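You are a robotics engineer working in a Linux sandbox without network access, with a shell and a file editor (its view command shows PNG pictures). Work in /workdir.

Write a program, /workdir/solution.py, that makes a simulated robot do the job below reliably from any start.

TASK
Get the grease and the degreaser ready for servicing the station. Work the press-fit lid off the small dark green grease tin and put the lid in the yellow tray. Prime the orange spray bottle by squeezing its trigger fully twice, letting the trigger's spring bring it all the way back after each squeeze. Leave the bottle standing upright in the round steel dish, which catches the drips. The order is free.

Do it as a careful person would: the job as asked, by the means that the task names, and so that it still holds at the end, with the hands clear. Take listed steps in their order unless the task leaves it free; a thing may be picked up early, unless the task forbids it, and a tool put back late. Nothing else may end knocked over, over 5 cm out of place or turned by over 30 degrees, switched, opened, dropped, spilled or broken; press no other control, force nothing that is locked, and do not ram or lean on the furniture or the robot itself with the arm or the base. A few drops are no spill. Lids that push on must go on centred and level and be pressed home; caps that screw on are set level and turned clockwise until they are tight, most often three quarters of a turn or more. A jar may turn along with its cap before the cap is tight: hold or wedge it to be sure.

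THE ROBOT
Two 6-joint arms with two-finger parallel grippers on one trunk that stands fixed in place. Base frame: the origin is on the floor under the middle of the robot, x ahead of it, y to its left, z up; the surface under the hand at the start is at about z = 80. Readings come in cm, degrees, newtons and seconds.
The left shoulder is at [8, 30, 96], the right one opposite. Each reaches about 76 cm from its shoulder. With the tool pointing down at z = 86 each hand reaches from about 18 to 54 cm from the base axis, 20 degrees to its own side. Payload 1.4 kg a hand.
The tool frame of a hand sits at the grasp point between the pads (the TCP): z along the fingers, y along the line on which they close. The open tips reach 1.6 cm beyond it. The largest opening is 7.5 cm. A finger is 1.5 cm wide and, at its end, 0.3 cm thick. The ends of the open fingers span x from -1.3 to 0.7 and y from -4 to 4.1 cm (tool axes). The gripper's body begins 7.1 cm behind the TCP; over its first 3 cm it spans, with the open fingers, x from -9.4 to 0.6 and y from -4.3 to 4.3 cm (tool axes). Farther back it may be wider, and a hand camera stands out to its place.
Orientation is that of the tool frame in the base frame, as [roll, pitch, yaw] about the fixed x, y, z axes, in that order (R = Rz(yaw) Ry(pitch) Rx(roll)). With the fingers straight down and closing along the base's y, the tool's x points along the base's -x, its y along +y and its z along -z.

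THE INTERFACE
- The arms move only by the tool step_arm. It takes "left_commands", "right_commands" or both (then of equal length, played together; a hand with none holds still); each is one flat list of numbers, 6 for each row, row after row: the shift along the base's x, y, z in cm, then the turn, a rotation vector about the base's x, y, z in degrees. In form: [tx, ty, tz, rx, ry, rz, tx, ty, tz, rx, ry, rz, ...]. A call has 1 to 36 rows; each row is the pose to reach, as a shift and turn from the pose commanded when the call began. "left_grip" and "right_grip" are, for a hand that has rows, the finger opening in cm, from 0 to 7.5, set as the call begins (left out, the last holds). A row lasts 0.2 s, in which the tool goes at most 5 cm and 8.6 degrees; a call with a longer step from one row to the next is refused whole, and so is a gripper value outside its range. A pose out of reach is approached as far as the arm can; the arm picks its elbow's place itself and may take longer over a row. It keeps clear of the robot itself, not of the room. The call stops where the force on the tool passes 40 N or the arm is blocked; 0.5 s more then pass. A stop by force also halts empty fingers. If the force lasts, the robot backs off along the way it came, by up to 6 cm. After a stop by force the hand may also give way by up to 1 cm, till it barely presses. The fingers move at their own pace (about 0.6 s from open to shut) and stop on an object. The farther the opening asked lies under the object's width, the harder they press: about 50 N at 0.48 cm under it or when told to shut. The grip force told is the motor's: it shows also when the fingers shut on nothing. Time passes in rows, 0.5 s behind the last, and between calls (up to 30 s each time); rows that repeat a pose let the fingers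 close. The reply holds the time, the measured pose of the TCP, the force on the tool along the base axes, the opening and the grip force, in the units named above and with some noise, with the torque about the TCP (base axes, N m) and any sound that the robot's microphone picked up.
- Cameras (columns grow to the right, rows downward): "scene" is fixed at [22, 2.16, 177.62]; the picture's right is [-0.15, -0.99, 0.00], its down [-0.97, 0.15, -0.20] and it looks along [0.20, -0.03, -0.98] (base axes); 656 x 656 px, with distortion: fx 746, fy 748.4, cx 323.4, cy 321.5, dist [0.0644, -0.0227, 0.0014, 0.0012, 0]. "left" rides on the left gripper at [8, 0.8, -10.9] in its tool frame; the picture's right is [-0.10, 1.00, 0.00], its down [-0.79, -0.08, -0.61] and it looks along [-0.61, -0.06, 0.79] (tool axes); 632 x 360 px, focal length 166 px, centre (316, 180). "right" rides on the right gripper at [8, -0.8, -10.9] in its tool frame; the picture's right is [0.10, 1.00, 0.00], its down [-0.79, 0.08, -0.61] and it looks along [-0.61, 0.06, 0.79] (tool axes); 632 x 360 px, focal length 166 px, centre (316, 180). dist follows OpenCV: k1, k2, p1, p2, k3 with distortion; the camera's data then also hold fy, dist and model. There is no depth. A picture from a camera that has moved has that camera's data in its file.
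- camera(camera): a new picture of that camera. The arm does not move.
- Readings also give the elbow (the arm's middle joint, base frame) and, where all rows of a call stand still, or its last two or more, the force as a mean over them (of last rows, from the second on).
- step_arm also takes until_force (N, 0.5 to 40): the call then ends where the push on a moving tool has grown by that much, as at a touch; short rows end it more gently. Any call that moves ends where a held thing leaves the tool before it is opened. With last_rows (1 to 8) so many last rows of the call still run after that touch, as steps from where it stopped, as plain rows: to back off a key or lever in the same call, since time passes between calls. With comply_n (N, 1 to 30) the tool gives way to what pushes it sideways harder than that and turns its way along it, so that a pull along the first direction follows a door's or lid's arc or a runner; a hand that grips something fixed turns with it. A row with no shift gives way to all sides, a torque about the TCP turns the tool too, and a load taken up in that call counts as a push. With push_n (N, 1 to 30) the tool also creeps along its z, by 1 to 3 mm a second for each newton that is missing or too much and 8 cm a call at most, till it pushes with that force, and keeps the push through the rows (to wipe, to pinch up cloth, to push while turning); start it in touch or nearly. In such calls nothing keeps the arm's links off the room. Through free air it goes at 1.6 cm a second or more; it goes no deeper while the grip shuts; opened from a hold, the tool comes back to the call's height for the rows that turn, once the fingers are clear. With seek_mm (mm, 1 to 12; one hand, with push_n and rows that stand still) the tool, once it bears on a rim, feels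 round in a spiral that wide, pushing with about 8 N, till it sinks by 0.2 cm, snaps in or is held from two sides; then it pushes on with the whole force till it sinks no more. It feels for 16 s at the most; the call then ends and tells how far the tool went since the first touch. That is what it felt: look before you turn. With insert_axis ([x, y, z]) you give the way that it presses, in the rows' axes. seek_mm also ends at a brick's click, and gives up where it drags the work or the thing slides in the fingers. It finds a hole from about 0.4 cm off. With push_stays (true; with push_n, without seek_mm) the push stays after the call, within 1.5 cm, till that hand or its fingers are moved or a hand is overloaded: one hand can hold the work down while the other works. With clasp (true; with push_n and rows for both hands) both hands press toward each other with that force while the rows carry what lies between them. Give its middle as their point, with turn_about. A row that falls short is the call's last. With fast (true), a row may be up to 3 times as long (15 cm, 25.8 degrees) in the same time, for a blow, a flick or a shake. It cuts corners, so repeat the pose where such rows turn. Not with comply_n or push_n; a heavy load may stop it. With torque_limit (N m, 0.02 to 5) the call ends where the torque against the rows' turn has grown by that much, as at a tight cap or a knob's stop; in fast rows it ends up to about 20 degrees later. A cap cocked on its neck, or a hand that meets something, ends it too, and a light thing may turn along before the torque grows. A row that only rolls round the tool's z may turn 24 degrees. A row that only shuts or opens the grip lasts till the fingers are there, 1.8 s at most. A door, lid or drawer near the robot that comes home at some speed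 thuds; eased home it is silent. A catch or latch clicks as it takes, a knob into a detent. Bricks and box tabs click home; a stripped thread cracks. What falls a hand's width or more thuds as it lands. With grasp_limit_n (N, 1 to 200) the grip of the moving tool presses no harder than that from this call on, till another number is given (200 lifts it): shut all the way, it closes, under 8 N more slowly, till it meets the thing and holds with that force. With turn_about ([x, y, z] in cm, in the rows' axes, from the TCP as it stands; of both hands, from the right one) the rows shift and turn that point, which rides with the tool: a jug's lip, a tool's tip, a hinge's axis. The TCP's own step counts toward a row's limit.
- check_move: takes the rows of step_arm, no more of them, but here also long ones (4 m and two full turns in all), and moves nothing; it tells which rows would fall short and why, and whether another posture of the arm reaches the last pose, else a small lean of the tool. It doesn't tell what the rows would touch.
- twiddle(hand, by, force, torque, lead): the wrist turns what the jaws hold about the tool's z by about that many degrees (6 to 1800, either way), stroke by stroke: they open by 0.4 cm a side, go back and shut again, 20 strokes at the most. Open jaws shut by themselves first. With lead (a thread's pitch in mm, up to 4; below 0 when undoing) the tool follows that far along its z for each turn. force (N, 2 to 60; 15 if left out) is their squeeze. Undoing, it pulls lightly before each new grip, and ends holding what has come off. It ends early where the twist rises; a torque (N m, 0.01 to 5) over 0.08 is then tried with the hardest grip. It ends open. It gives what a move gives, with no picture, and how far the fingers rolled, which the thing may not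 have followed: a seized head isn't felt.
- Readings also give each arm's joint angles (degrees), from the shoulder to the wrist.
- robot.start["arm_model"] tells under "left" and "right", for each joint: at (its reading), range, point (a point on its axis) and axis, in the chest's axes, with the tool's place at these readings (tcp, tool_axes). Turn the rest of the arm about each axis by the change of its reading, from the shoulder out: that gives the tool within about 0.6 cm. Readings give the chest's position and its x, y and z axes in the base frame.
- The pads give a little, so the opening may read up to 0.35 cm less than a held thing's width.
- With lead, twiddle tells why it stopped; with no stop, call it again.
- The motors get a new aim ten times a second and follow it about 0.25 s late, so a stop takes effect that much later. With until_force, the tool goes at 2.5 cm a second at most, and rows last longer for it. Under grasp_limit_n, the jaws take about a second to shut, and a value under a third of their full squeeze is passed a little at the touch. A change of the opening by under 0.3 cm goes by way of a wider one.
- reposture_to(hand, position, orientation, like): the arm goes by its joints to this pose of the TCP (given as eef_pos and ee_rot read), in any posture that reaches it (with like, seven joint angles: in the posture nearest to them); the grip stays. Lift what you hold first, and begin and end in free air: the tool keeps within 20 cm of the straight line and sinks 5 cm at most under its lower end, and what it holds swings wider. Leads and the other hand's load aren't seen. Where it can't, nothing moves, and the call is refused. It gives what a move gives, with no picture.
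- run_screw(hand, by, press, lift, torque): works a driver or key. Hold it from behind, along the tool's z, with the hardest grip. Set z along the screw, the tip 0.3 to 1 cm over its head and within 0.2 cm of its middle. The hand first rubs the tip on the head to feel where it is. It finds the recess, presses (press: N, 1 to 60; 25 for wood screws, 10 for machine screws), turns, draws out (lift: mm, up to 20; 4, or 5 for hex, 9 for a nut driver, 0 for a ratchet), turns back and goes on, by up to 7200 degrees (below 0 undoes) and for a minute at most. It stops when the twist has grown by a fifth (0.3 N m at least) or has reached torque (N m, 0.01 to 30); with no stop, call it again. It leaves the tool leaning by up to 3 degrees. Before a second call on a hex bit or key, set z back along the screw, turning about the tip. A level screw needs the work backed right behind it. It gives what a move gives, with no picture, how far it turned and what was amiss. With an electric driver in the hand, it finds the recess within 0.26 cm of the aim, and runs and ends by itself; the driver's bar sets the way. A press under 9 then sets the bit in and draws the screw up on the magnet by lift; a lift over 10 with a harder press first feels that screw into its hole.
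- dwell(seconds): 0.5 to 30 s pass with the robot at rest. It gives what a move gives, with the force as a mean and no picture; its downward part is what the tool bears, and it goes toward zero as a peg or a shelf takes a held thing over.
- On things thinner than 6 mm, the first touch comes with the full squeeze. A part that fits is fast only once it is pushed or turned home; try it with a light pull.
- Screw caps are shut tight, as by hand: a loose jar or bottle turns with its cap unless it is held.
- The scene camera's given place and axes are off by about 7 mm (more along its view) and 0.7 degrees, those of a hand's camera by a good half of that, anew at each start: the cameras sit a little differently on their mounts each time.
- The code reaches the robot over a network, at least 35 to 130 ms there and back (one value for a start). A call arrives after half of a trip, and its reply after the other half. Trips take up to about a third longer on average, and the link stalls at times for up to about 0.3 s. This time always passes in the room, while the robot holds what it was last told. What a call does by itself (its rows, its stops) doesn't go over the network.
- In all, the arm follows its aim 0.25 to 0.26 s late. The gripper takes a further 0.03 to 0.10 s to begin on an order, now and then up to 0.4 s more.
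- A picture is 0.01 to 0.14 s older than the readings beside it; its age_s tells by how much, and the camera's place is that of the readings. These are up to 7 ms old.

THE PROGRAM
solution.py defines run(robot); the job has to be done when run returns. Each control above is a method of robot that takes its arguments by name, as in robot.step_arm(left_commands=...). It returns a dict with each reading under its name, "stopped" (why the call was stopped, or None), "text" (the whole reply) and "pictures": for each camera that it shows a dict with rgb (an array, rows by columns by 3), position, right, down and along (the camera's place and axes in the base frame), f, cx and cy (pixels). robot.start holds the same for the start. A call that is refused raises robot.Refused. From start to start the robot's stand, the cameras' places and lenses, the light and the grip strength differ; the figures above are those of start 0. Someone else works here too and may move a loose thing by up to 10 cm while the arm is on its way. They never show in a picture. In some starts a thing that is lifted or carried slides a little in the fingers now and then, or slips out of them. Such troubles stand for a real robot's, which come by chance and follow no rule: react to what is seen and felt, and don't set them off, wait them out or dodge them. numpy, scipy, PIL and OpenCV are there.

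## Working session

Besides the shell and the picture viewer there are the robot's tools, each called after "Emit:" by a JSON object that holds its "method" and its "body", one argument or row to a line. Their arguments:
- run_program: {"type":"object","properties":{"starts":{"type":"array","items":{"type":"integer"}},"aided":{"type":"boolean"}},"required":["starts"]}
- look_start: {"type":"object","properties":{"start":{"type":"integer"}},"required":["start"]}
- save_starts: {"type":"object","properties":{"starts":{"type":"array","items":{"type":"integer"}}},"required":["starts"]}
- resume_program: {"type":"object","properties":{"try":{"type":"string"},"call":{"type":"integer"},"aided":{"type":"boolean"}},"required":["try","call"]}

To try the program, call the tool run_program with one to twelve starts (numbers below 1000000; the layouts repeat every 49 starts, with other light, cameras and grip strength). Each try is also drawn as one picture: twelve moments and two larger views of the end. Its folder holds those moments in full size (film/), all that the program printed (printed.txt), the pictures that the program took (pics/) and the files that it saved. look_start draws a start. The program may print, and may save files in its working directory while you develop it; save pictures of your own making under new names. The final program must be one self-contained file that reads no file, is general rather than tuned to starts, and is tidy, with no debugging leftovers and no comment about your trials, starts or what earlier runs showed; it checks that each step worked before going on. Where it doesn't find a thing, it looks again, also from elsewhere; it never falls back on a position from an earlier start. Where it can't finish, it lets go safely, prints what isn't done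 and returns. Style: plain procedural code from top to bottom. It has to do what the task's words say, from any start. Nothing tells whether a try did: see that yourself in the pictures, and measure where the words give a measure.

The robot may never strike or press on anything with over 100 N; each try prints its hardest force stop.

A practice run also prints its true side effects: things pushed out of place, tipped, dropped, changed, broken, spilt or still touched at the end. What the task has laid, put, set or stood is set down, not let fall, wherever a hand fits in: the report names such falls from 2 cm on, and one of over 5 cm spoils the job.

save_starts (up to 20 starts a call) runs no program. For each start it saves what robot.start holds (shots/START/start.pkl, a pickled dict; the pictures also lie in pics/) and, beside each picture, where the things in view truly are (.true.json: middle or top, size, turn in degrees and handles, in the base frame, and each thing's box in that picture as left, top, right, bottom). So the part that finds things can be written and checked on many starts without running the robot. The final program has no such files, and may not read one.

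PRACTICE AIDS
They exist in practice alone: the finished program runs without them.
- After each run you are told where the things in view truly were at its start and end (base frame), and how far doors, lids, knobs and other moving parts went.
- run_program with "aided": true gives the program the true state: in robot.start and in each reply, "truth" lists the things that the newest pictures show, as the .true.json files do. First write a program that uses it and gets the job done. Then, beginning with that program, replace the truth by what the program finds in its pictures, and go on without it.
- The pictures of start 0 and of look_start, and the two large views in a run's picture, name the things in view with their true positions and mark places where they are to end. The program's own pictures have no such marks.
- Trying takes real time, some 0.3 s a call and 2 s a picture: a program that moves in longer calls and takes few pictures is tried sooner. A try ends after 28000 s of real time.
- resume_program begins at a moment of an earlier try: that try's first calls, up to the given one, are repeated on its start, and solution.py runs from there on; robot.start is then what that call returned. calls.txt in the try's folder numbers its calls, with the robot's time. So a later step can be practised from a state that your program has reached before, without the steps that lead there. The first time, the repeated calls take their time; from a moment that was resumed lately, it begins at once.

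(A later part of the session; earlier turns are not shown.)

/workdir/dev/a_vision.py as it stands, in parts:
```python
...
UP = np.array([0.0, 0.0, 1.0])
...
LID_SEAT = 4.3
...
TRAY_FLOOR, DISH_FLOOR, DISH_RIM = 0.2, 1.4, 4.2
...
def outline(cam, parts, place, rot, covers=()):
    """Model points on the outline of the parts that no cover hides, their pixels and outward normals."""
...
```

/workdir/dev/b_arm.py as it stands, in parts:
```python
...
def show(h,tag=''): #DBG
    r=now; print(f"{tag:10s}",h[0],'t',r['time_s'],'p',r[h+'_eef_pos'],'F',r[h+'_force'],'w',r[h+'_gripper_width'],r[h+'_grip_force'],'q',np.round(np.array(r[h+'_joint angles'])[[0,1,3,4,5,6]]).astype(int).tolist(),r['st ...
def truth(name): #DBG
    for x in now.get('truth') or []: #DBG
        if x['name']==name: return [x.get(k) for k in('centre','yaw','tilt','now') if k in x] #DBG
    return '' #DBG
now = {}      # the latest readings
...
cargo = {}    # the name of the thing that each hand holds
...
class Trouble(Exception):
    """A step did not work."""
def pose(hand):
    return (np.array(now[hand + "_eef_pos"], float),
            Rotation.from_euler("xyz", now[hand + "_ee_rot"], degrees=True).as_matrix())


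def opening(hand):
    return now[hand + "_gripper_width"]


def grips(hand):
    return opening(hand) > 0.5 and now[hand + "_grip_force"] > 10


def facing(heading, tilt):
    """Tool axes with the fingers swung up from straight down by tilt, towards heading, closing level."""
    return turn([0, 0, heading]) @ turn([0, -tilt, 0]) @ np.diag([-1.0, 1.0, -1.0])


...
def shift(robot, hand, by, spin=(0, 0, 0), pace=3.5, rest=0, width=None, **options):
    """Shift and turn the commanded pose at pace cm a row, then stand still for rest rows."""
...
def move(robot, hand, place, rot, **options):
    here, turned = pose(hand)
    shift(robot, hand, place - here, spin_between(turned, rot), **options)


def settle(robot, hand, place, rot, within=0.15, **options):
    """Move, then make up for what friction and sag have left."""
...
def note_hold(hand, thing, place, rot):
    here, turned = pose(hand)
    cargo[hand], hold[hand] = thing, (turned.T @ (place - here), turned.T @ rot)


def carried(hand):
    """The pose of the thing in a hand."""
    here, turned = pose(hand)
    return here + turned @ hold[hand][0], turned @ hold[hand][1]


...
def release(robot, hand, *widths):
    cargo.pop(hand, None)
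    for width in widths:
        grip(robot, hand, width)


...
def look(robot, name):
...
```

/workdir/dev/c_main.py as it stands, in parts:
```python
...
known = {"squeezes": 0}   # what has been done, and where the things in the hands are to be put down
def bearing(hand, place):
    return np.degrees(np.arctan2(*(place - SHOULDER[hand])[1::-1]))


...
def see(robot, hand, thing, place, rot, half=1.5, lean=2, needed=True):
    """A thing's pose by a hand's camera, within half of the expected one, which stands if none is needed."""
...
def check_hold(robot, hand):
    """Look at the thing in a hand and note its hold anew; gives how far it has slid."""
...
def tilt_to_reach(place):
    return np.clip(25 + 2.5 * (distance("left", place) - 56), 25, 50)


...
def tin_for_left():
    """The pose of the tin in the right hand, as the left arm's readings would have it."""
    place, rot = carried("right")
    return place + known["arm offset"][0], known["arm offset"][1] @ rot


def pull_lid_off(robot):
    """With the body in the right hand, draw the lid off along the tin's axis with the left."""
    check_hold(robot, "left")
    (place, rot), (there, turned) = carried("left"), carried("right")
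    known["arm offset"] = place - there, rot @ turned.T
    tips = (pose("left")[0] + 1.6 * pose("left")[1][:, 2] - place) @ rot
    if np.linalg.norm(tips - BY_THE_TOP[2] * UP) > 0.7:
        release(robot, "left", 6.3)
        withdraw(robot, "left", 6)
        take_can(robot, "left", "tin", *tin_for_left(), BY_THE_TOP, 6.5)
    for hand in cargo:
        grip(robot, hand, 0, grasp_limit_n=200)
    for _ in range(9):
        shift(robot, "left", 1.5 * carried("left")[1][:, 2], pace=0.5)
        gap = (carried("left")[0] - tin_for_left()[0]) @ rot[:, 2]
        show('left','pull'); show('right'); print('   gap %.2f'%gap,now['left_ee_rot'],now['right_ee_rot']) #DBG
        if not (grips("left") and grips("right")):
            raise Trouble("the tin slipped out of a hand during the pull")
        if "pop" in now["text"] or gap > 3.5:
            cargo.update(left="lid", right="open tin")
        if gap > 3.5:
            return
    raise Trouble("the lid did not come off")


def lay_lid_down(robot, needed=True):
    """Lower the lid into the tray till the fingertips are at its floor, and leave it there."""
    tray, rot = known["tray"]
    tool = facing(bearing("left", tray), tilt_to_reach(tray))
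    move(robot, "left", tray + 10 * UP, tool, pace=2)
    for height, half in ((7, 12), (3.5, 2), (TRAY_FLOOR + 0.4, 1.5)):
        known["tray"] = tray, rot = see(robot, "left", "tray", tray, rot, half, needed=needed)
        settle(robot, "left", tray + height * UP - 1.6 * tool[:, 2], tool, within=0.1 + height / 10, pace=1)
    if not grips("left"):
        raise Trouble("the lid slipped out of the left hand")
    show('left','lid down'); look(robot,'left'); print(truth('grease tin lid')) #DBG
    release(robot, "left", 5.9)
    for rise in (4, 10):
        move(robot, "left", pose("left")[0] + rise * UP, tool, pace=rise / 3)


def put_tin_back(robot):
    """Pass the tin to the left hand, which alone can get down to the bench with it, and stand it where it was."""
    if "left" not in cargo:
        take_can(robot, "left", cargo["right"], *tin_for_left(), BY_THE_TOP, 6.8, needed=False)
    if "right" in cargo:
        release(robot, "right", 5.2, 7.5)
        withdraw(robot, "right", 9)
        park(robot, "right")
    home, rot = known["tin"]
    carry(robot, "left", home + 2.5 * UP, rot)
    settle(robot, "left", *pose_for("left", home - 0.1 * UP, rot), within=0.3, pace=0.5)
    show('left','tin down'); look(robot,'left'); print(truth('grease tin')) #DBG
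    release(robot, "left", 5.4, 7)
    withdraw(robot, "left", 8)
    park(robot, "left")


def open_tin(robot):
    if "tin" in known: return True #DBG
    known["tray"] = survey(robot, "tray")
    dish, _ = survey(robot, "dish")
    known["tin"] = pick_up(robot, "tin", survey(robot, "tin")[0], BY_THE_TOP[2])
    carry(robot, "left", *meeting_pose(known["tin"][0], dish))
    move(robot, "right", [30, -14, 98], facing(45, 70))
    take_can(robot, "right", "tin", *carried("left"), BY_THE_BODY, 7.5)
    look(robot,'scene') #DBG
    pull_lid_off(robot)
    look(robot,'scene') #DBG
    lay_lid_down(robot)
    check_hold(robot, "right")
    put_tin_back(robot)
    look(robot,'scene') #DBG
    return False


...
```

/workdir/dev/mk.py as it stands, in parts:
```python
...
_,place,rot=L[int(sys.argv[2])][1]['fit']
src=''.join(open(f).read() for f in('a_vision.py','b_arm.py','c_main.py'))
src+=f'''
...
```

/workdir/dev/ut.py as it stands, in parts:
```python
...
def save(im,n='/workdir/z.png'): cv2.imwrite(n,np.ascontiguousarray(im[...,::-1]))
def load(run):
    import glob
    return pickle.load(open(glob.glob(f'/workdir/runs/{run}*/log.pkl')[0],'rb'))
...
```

Emit:
{"method": "resume_program", "body": {
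  "try": "011_start0",
  "call": 98,
  "aided": true
}}

```text
start 0: the program ran to its end; ended at 169 s after 63 calls; force stops 0; side effects: grease tin tipped; grease tin was pushed out of place; grease tin is still touched; grease tin/lid is still touched; grease tin does not stay where it was left; picture: runs/012_start0/film.png
truly, at the start (base frame, cm): grease tin middle [48.2, 9.0, 82.5], turned -90.0 degrees; degreaser bottle trigger middle [45.2, -1.1, 98.0], turned to -0.0 degrees (shut 0.0, open 20.0); degreaser bottle middle [45.2, -4.2, 91.2], turned -90.0 degrees; parts dish top [48.0, -21.0, 81.4], turned -90.0 degrees; reject tray middle [46.0, 23.0, 80.6], turned -90.0 degrees; steel parts dish middle [48.0, -21.0, 82.1], turned -90.0 degrees; grease tin lid middle [48.2, 9.0, 84.8], turned -90.0 degrees; spare end cap middle [66.5, 28.7, 80.7], turned -90.0 degrees; wide-bore cylinder body middle [66.6, 35.5, 81.5], turned 82.0 degrees; spare end cap middle [66.5, 23.7, 80.7], turned -90.0 degrees; wide-bore cylinder body middle [66.4, 40.4, 81.5], turned -136.0 degrees; upper coils middle [71.5, 29.9, 81.7], slid to 0.0 (shut 0.0, open 0.8); upper coils middle [71.5, 27.5, 81.7], slid to 0.0 (shut 0.0, open 0.8); coil spring middle [71.5, 29.9, 80.9], turned 153.0 degrees; coil spring middle [71.5, 27.5, 80.9], turned -12.0 degrees; upper coils middle [71.2, 22.5, 81.7], slid to 0.0 (shut 0.0, open 0.8)
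truly, at the end (base frame, cm): grease tin middle [47.9, 12.2, 90.3], turned -98.0 degrees; degreaser bottle trigger middle [49.8, -17.4, 99.4], turned to -0.0 degrees (shut 0.0, open 20.0); degreaser bottle middle [49.4, -20.4, 92.6], turned -96.0 degrees; parts dish top [48.0, -21.0, 81.4], turned -90.0 degrees; grease tin lid middle [45.4, 23.4, 83.8], turned -74.0 degrees; reject tray middle [46.0, 23.0, 80.6], turned -90.0 degrees; spare end cap middle [66.5, 23.7, 80.7], turned -90.0 degrees; spare end cap middle [66.5, 28.7, 80.7], turned -90.0 degrees; wide-bore cylinder body middle [66.6, 35.5, 81.5], turned 82.0 degrees; upper coils middle [71.2, 22.5, 81.7], slid to 0.0 (shut 0.0, open 0.8); coil spring middle [71.2, 22.5, 80.9], turned 76.0 degrees; upper coils middle [71.7, 25.0, 81.7], slid to 0.0 (shut 0.0, open 0.8); upper coils middle [71.5, 27.5, 81.7], slid to 0.0 (shut 0.0, open 0.8); tray of spare parts middle [71.5, 26.2, 80.6], turned -90.0 degrees; coil spring middle [71.7, 25.0, 80.9], turned -173.0 degrees; coil spring middle [71.5, 27.5, 80.9], turned -12.0 degrees
truly, parts that move: degreaser bottle trigger turns from 0 (shut) to 20 (open) degrees: -0 at the start, -0 to 20 on the way, -0 at the end; upper coils slides from 0 (shut) to 8 (open) mm: 0 at the start, 0 to 0 on the way, 0 at the end; spring feeder slide slides from 0 (shut) to 66 (open) mm: 0 at the start, 0 to 0 on the way, 0 at the end
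2, 11.3, 89.8], -99.0, 35]
see#14 t 148.6 r tin [48.9   9.96 87.25] [-1.39 35.63] -26 | 0.82 d 0.1 tip [0.01 0.78 1.43] w 7.48 [[48.2, 11.3, 89.8], -99.0, 35]
grip       r t 152.0 p [48.43, 10.23, 88.52] F [-3.8, -3.4, 0.8] w 4.37 37.0 q [43, 37, 102, -24, 80, -28]  
see#15 t 152.0 r tin [48.82  9.92 87.24] [-1.2  35.38] -26 | 0.97 d 0.1 tip [-0.01  0.94  1.38] w 4.37 [[48.2, 11.3, 89.8], -99.0, 35]
see#17 t 152.0 l tin [48.38  9.82 86.52] [ 4.6  30.15] -31 | 0.88 d 0.1 tip [0.23 0.12 4.03] w 4.54 [[48.2, 11.3, 89.8], -99.0, 35]
pull       l t 156.4 p [48.43, 13.56, 91.37] F [-1.4, -2.6, -5.0] w 4.53 48.9 q [8, 29, 92, 32, 49, -10]  
           r t 156.4 p [48.41, 10.59, 88.86] F [-2.8, -1.9, 2.1] w 4.34 49.6 q [43, 37, 102, -24, 80, -27]  
   gap 0.11 [-143.4, 33.2, 162.7] [-139.8, 57.2, -81.1]
pull       l t 157.6 p [48.54, 14.16, 92.25] F [-3.1, -2.7, -4.7] w 4.53 49.6 q [7, 29, 89, 36, 48, -12]  
           r t 157.6 p [48.66, 11.07, 89.66] F [0.1, 0.6, 0.9] w 4.34 49.3 q [43, 37, 102, -26, 80, -27]  
   gap 0.20 [-143.7, 33.0, 162.0] [-137.0, 58.3, -78.6]
pull       l t 158.7 p [48.62, 14.86, 93.24] F [-4.2, -4.0, -5.6] w 4.53 49.8 q [6, 29, 86, 40, 48, -14]  
           r t 158.7 p [48.83, 11.72, 90.59] F [1.1, 3.5, 2.0] w 4.34 49.8 q [43, 37, 101, -27, 80, -27]  
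   gap 0.24 [-143.8, 32.5, 161.7] [-133.8, 59.5, -75.1]
pull       l t 159.9 p [48.64, 15.47, 94.15] F [-8.5, -5.1, -8.8] w 4.53 49.5 q [6, 30, 84, 44, 48, -15]  
           r t 159.9 p [48.89, 12.31, 91.41] F [1.2, 4.0, 1.4] w 4.34 49.6 q [44, 37, 101, -29, 79, -27]  
   gap 0.30 [-143.8, 32.1, 161.5] [-130.5, 60.5, -71.7]
note       l t 161.0 p [49.57, 17.16, 96.33] F [3.1, -0.3, -1.1] w 4.53 49.9 q [3, 30, 79, 48, 47, -16]  ['heard: pop']
pull       l t 161.0 p [49.57, 17.16, 96.33] F [3.1, -0.3, -1.1] w 4.53 49.9 q [3, 30, 79, 48, 47, -16]  ['heard: pop']
           r t 161.0 p [48.38, 10.93, 89.34] F [-1.0, 0.8, 2.1] w 4.34 49.8 q [43, 37, 102, -24, 80, -27]  ['heard: pop']
   gap 5.70 [-143.0, 33.2, 163.3] [-139.0, 57.6, -79.8]
see#19 t 163.1 l tray [45.91 23.8  78.41] [ 7.07 -1.45] 2 | 0.79 d 2.6 tip [-1.24 -2.08 11.33] w 4.53 [[46.0, 23.0, 80.6], -90.0, 0]
see#20 t 166.9 l tray [45.9  23.58 78.49] [ 4.85 -1.83] 2 | 0.71 d 0.2 tip [-0.53  0.36  7.67] w 4.53 [[46.0, 23.0, 80.6], -90.0, 0]
see#21 t 169.1 l tray [46.97 23.64 78.15] [4.5  6.65] 2 | 0.44 d 1.1 tip [-1.36 -0.44  3.75] w 4.53 [[46.0, 23.0, 80.6], -90.0, 0]
TROUBLE the left camera did not find the tray where it was expected
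```

```bash
cd /workdir; cat runs/012_start0/printed.txt; cat dev/fits.py; cd dev; python3 fits.py 012 15 17 19 20 21
```

```text
find#0 tray 0.99 [45.54 21.77 80.  ] 0 [[46.0, 23.0, 80.6], -90.0, 0]
find#1 dish 0.60 [ 48.   -23.25  80.  ] 0.0 [[48.0, -21.0, 82.1], -90.0, 0]
find#2 tin 0.51 [ 67.69 -41.86  80.  ] 0 0.59 [67.37 -3.63 80.  ] 0 1.00 [47.8   7.45 80.  ] 0 [[48.2, 9.0, 82.5], -90.0, 0]
see#3 t 111.8 l tin [48.1  10.29 78.65] [ 4.59 -3.43] -29 | 0.93 d 3.2 tip [-3.75 -2.42 11.94] w 7.48 [[48.2, 9.0, 82.5], -90.0, 0]
see#4 t 116.5 l tin [48.25 10.04 78.97] [ 4.87 -3.64] -29 | 0.90 d 0.4 tip [-2.05  0.18  7.61] w 7.48 [[48.2, 9.0, 82.5], -90.0, 0]
see#5 t 118.9 l tin [48.27  9.72 79.13] [ 4.83 -3.86] -29 | 0.88 d 0.4 tip [-0.97  0.29  5.57] w 7.48 [[48.2, 9.0, 82.5], -90.0, 0]
see#6 t 122.4 l tin [48.25  9.84 79.14] [ 4.89 -3.89] -29 | 0.89 d 0.1 tip [-0.69 -0.12  5.8 ] w 7.48 [[48.2, 9.0, 82.5], -90.0, 0]
see#7 t 126.4 l tin [48.36  9.71 79.24] [ 4.91 -3.74] -29 | 0.82 d 0.2 tip [-0.11  0.06  3.63] w 7.48 [[48.2, 9.0, 82.5], -90.0, 0]
see#8 t 127.7 l tin [48.32  9.7  79.25] [ 4.92 -3.88] -28 | 0.84 d 0.0 tip [0.02 0.07 3.88] w 7.48 [[48.2, 9.0, 82.5], -90.0, 0]
grip       l t 130.9 p [48.33, 9.72, 84.86] F [-2.8, 1.4, -0.4] w 4.54 37.1 q [26, 40, 80, 41, 90, -3]  
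see#9 t 130.9 l tin [48.33  9.82 79.3 ] [ 4.96 -4.05] -28 | 0.87 d 0.1 tip [0.11 0.03 4.09] w 4.54 [[48.2, 9.1, 82.5], -90.0, 0]
see#10 t 135.8 l tin [48.51  9.73 86.5 ] [ 5.48 30.48] -31 | 0.82 d 0.0 tip [0.12 0.03 4.07] w 4.54 [[48.2, 11.2, 89.8], -99.0, 35]
see#11 t 140.4 r tin [48.93 10.5  86.93] [-0.39 35.29] -27 | 0.80 d 1.0 tip [ 0.35 -7.67  0.09] w 7.48 [[48.2, 11.3, 89.8], -99.0, 35]
see#12 t 144.3 r tin [48.94 10.17 87.16] [-0.87 35.42] -26 | 0.80 d 0.4 tip [-0.25 -3.32  0.95] w 7.48 [[48.2, 11.3, 89.8], -99.0, 35]
see#13 t 146.9 r tin [48.92 10.07 87.19] [-1.04 35.55] -26 | 0.79 d 0.1 tip [ 0.04 -1.19  1.31] w 7.48 [[48.2, 11.3, 89.8], -99.0, 35]
see#14 t 148.6 r tin [48.9   9.96 87.25] [-1.39 35.63] -26 | 0.82 d 0.1 tip [0.01 0.78 1.43] w 7.48 [[48.2, 11.3, 89.8], -99.0, 35]
grip       r t 152.0 p [48.43, 10.23, 88.52] F [-3.8, -3.4, 0.8] w 4.37 37.0 q [43, 37, 102, -24, 80, -28]  
see#15 t 152.0 r tin [48.82  9.92 87.24] [-1.2  35.38] -26 | 0.97 d 0.1 tip [-0.01  0.94  1.38] w 4.37 [[48.2, 11.3, 89.8], -99.0, 35]
see#17 t 152.0 l tin [48.38  9.82 86.52] [ 4.6  30.15] -31 | 0.88 d 0.1 tip [0.23 0.12 4.03] w 4.54 [[48.2, 11.3, 89.8], -99.0, 35]
pull       l t 156.4 p [48.43, 13.56, 91.37] F [-1.4, -2.6, -5.0] w 4.53 48.9 q [8, 29, 92, 32, 49, -10]  
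           r t 156.4 p [48.41, 10.59, 88.86] F [-2.8, -1.9, 2.1] w 4.34 49.6 q [43, 37, 102, -24, 80, -27]  
   gap 0.11 [-143.4, 33.2, 162.7] [-139.8, 57.2, -81.1]
pull       l t 157.6 p [48.54, 14.16, 92.25] F [-3.1, -2.7, -4.7] w 4.53 49.6 q [7, 29, 89, 36, 48, -12]  
           r t 157.6 p [48.66, 11.07, 89.66] F [0.1, 0.6, 0.9] w 4.34 49.3 q [43, 37, 102, -26, 80, -27]  
   gap 0.20 [-143.7, 33.0, 162.0] [-137.0, 58.3, -78.6]
pull       l t 158.7 p [48.62, 14.86, 93.24] F [-4.2, -4.0, -5.6] w 4.53 49.8 q [6, 29, 86, 40, 48, -14]  
           r t 158.7 p [48.83, 11.72, 90.59] F [1.1, 3.5, 2.0] w 4.34 49.8 q [43, 37, 101, -27, 80, -27]  
   gap 0.24 [-143.8, 32.5, 161.7] [-133.8, 59.5, -75.1]
pull       l t 159.9 p [48.64, 15.47, 94.15] F [-8.5, -5.1, -8.8] w 4.53 49.5 q [6, 30, 84, 44, 48, -15]  
           r t 159.9 p [48.89, 12.31, 91.41] F [1.2, 4.0, 1.4] w 4.34 49.6 q [44, 37, 101, -29, 79, -27]  
   gap 0.30 [-143.8, 32.1, 161.5] [-130.5, 60.5, -71.7]
note       l t 161.0 p [49.57, 17.16, 96.33] F [3.1, -0.3, -1.1] w 4.53 49.9 q [3, 30, 79, 48, 47, -16]  ['heard: pop']
pull       l t 161.0 p [49.57, 17.16, 96.33] F [3.1, -0.3, -1.1] w 4.53 49.9 q [3, 30, 79, 48, 47, -16]  ['heard: pop']
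           r t 161.0 p [48.38, 10.93, 89.34] F [-1.0, 0.8, 2.1] w 4.34 49.8 q [43, 37, 102, -24, 80, -27]  ['heard: pop']
   gap 5.70 [-143.0, 33.2, 163.3] [-139.0, 57.6, -79.8]
see#19 t 163.1 l tray [45.91 23.8  78.41] [ 7.07 -1.45] 2 | 0.79 d 2.6 tip [-1.24 -2.08 11.33] w 4.53 [[46.0, 23.0, 80.6], -90.0, 0]
see#20 t 166.9 l tray [45.9  23.58 78.49] [ 4.85 -1.83] 2 | 0.71 d 0.2 tip [-0.53  0.36  7.67] w 4.53 [[46.0, 23.0, 80.6], -90.0, 0]
see#21 t 169.1 l tray [46.97 23.64 78.15] [4.5  6.65] 2 | 0.44 d 1.1 tip [-1.36 -0.44  3.75] w 4.53 [[46.0, 23.0, 80.6], -90.0, 0]
TROUBLE the left camera did not find the tray where it was expected
import sys; from ut import *
exec(open('a_vision.py').read())
L=load(sys.argv[1]); idx=[int(a) for a in sys.argv[2:]] or [i for i,l in enumerate(L) if 'fit' in l[1]]
tiles=[]
for i in idx:
    n,c,r,rgb=L[i]; c=dict(c,rgb=rgb)
    if 'fit' in c:
        parts,place,rot=c['fit']; pts,pix,_=outline(c,parts,place,rot); m=pix if len(pix) else np.array([[316,180.]])
        ctr=(m.min(0)+m.max(0))/2; half=max((m.max(0)-m.min(0)).max()*.8,30)
    else: pix=np.zeros((0,2)); ctr=np.array([316,200]); half=80
    s=160/half; A=np.array([[s,0,160-s*ctr[0]],[0,s,160-s*ctr[1]]])
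    im=cv2.warpAffine((255*(rgb/255)**.6).astype('u1'),A,(320,320),flags=cv2.INTER_CUBIC)
    for p in pix@A[:,:2].T+A[:,2]: cv2.circle(im,tuple(int(round(v)) for v in p),1,(255,0,0),-1)
    cv2.putText(im,f'{i} {n}',(3,14),0,.5,(0,0,255),1); tiles.append(im)
while len(tiles)%4: tiles.append(tiles[0]*0)
save(np.vstack([np.hstack(tiles[k:k+4]) for k in range(0,len(tiles),4)]))
```

View /workdir/runs/012_start0/film.png

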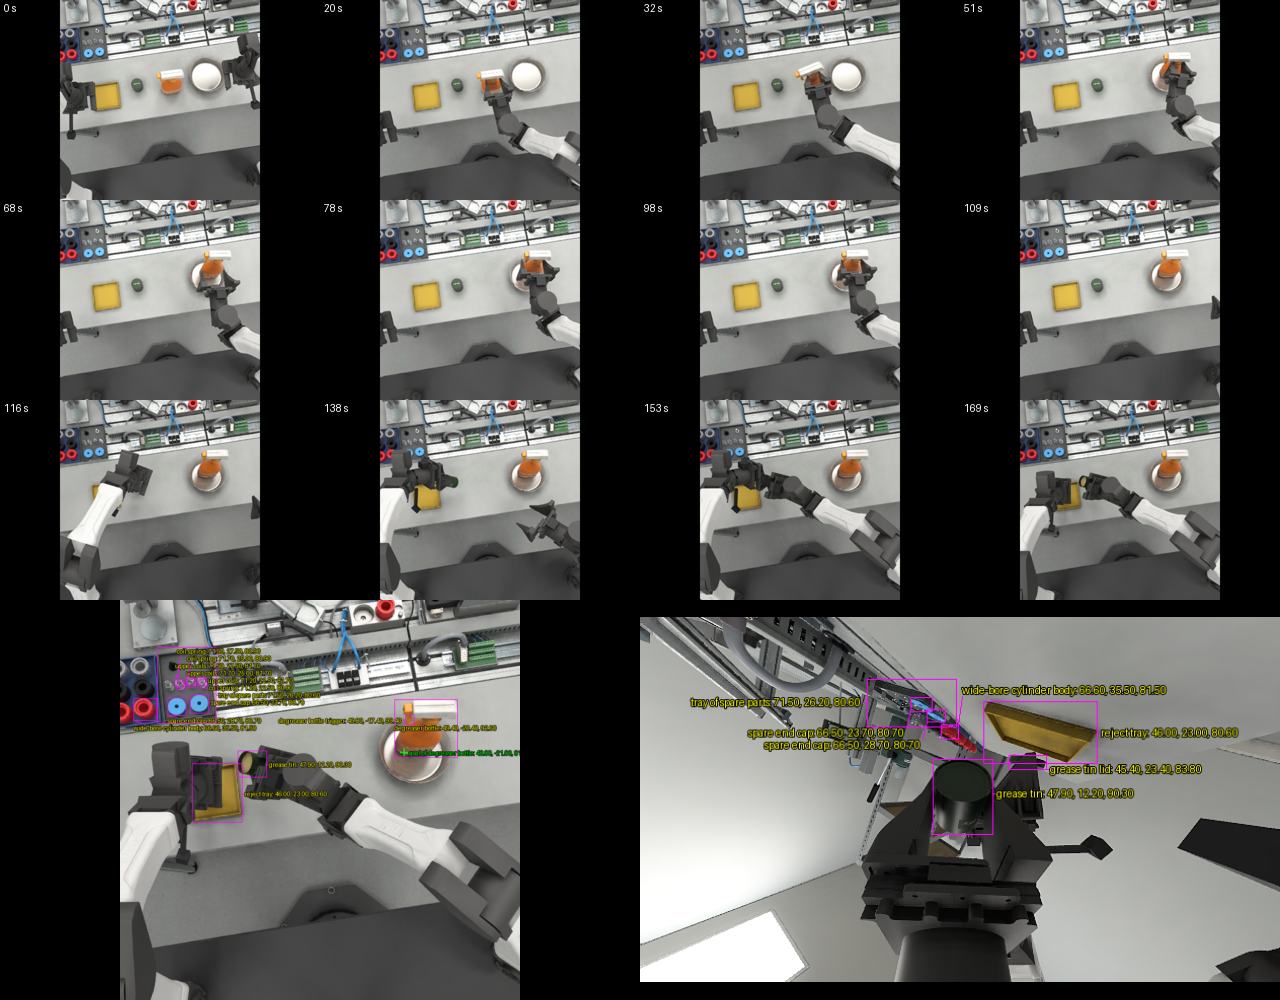

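```bash
cd /workdir/dev; cat ut.py; cat > full.py <<'E'
import sys; from ut import *
exec(open('a_vision.py').read())
L=load(sys.argv[1]); tiles=[]
for i in [int(a) for a in sys.argv[2:]]:
    n,c,r,rgb=L[i]; c=dict(c,rgb=rgb); im=(255*(rgb/255)**.8).astype('u1').copy()
    if 'fit' in c:
        for p in outline(c,*c['fit'])[1]: cv2.circle(im,tuple(int(round(v)) for v in p),1,(255,0,0),-1)
    if n=='scene': im=im[100:460,12:644].copy()
    cv2.putText(im,f'{i} {n}',(3,14),0,.5,(0,0,255),1); tiles.append(im)
while len(tiles)%2: tiles.append(tiles[0]*0)
save(np.vstack([np.hstack(tiles[k:k+2]) for k in range(0,len(tiles),2)]))
E
python3 full.py 012 18 19 20 21
```

```text
import numpy as np,cv2,pickle
from scipy.spatial.transform import Rotation as Rot
np.set_printoptions(precision=2,suppress=True,linewidth=200)
def proj(c,P):
    P=np.asarray(P,float)-c['position']
    z=P@c['along']; x=P@c['right']/z; y=P@c['down']/z
    if 'dist' in c:
        k1,k2,p1,p2,k3=c['dist']; r2=x*x+y*y; g=1+k1*r2+k2*r2*r2+k3*r2**3
        x,y=x*g+2*p1*x*y+p2*(r2+2*x*x),y*g+p1*(r2+2*y*y)+2*p2*x*y
    return np.stack([x*c['f']+c['cx'],y*c.get('fy',c['f'])+c['cy']],-1)
def pose(r,h): return np.array(r[h+'_eef_pos'],float),Rot.from_euler('xyz',r[h+'_ee_rot'],degrees=True).as_matrix()
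def rect(c,O,U,V,ur,vr,s=30,grid=1):
    us=np.arange(*ur,1/s); vs=np.arange(*vr,1/s)[::-1]
    A,B=np.meshgrid(us,vs)
    uv=proj(c,np.array(O)+A[...,None]*np.array(U)+B[...,None]*np.array(V)).astype('f4')
    im=cv2.remap(c['rgb'],uv[...,0],uv[...,1],cv2.INTER_CUBIC)
    o=im.copy()
    for u in range(int(np.ceil(ur[0])),int(ur[1])+1,grid):
        x=int((u-ur[0])*s); cv2.line(o,(x,0),(x,im.shape[0]),(0,255,255),1); cv2.putText(im,str(u),(x+2,12),0,.4,(255,0,0),1)
    for v in range(int(np.ceil(vr[0])),int(vr[1])+1,grid):
        y=int((vr[1]-v)*s); cv2.line(o,(0,y),(im.shape[1],y),(0,255,255),1); cv2.putText(im,str(v),(2,y-2),0,.4,(255,0,0),1)
    return cv2.addWeighted(im,.8,o,.2,0)
def save(im,n='/workdir/z.png'): cv2.imwrite(n,np.ascontiguousarray(im[...,::-1]))
def load(run):
    import glob
    return pickle.load(open(glob.glob(f'/workdir/runs/{run}*/log.pkl')[0],'rb'))
def pics(L):
    last=None
    for t,r in L:
        if 'time_s' in r: last=r
        for n,c in r.get('pictures',{}).items(): yield t,n,c,last,r
```

View /workdir/z.png

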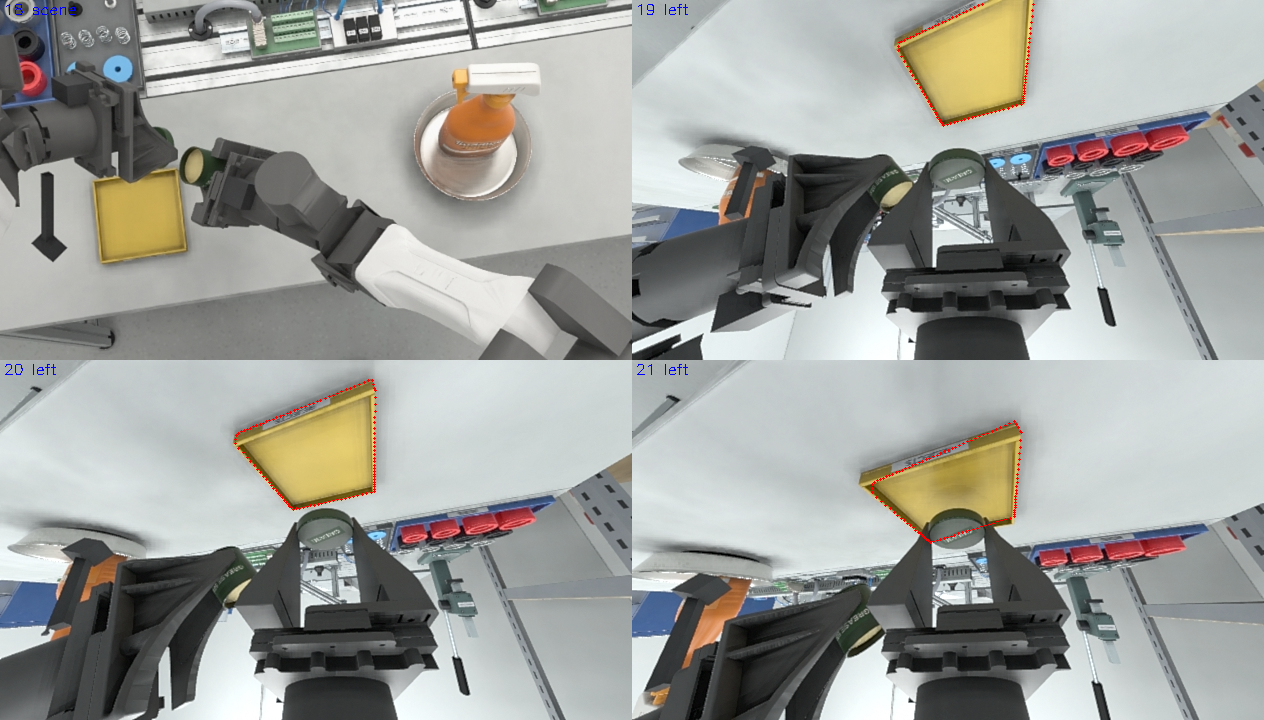

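```bash
cd /workdir/dev; python3 - <<'E'
s=open('c_main.py').read()
a=s.index('    for _ in range(9):\n        shift(robot, "left", 1.5'); b=s.index('def put_tin_back')
s=s[:a]+'''    for _ in range(9):
        shift(robot, "left", 1.5 * carried("left")[1][:, 2], pace=0.5)
        place, rot = carried("left")
        gap = (place - tin_for_left()[0]) @ rot[:, 2]
        print('   gap %.2f'%gap,now['left_force'],opening('left'),opening('right')) #DBG
        if not (grips("left") and grips("right")):
            raise Trouble("the tin slipped out of a hand during the pull")
        if gap > 3.5:
            note_hold("left", "lid", place + LID_SEAT * rot[:, 2], rot)
            cargo["right"] = "open tin"
            return
    raise Trouble("the lid did not come off")


def lay_lid_down(robot, needed=True):
    """Lower the lid into the tray till the fingertips are at its floor, and leave it there."""
    tray, rot = known["tray"]
    tool = facing(bearing("left", tray), tilt_to_reach(tray))
    move(robot, "left", tray + 11 * UP, tool, pace=2)
    for height, half in ((6.5, 12), (TRAY_FLOOR + 0.6, 2)):
        known["tray"] = tray, rot = see(robot, "left", "tray", tray, rot, half, needed=needed)
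        settle(robot, "left", tray + height * UP - 1.6 * tool[:, 2], tool, within=0.2 + height / 10, pace=1)
    if not grips("left"):
        raise Trouble("the lid slipped out of the left hand")
    show('left','lid down'); look(robot,'left'); print(truth('grease tin lid')) #DBG
    release(robot, "left", 5.9)
    for rise in (4, 10):
        move(robot, "left", pose("left")[0] + rise * UP, tool, pace=rise / 3)


'''+s[b:]
s=s.replace('''    lay_lid_down(robot)
    check_hold(robot, "right")
''','''    place, rot = pose("right")
    move(robot, "right", place - 7 * rot[:, 2], rot, pace=1.5)
    lay_lid_down(robot)
    move(robot, "right", place, rot, pace=1.5)
    check_hold(robot, "right")
''')
open('c_main.py','w').write(s)
E
cat a_vision.py b_arm.py c_main.py > ../solution.py
```

```text
(no output)
```

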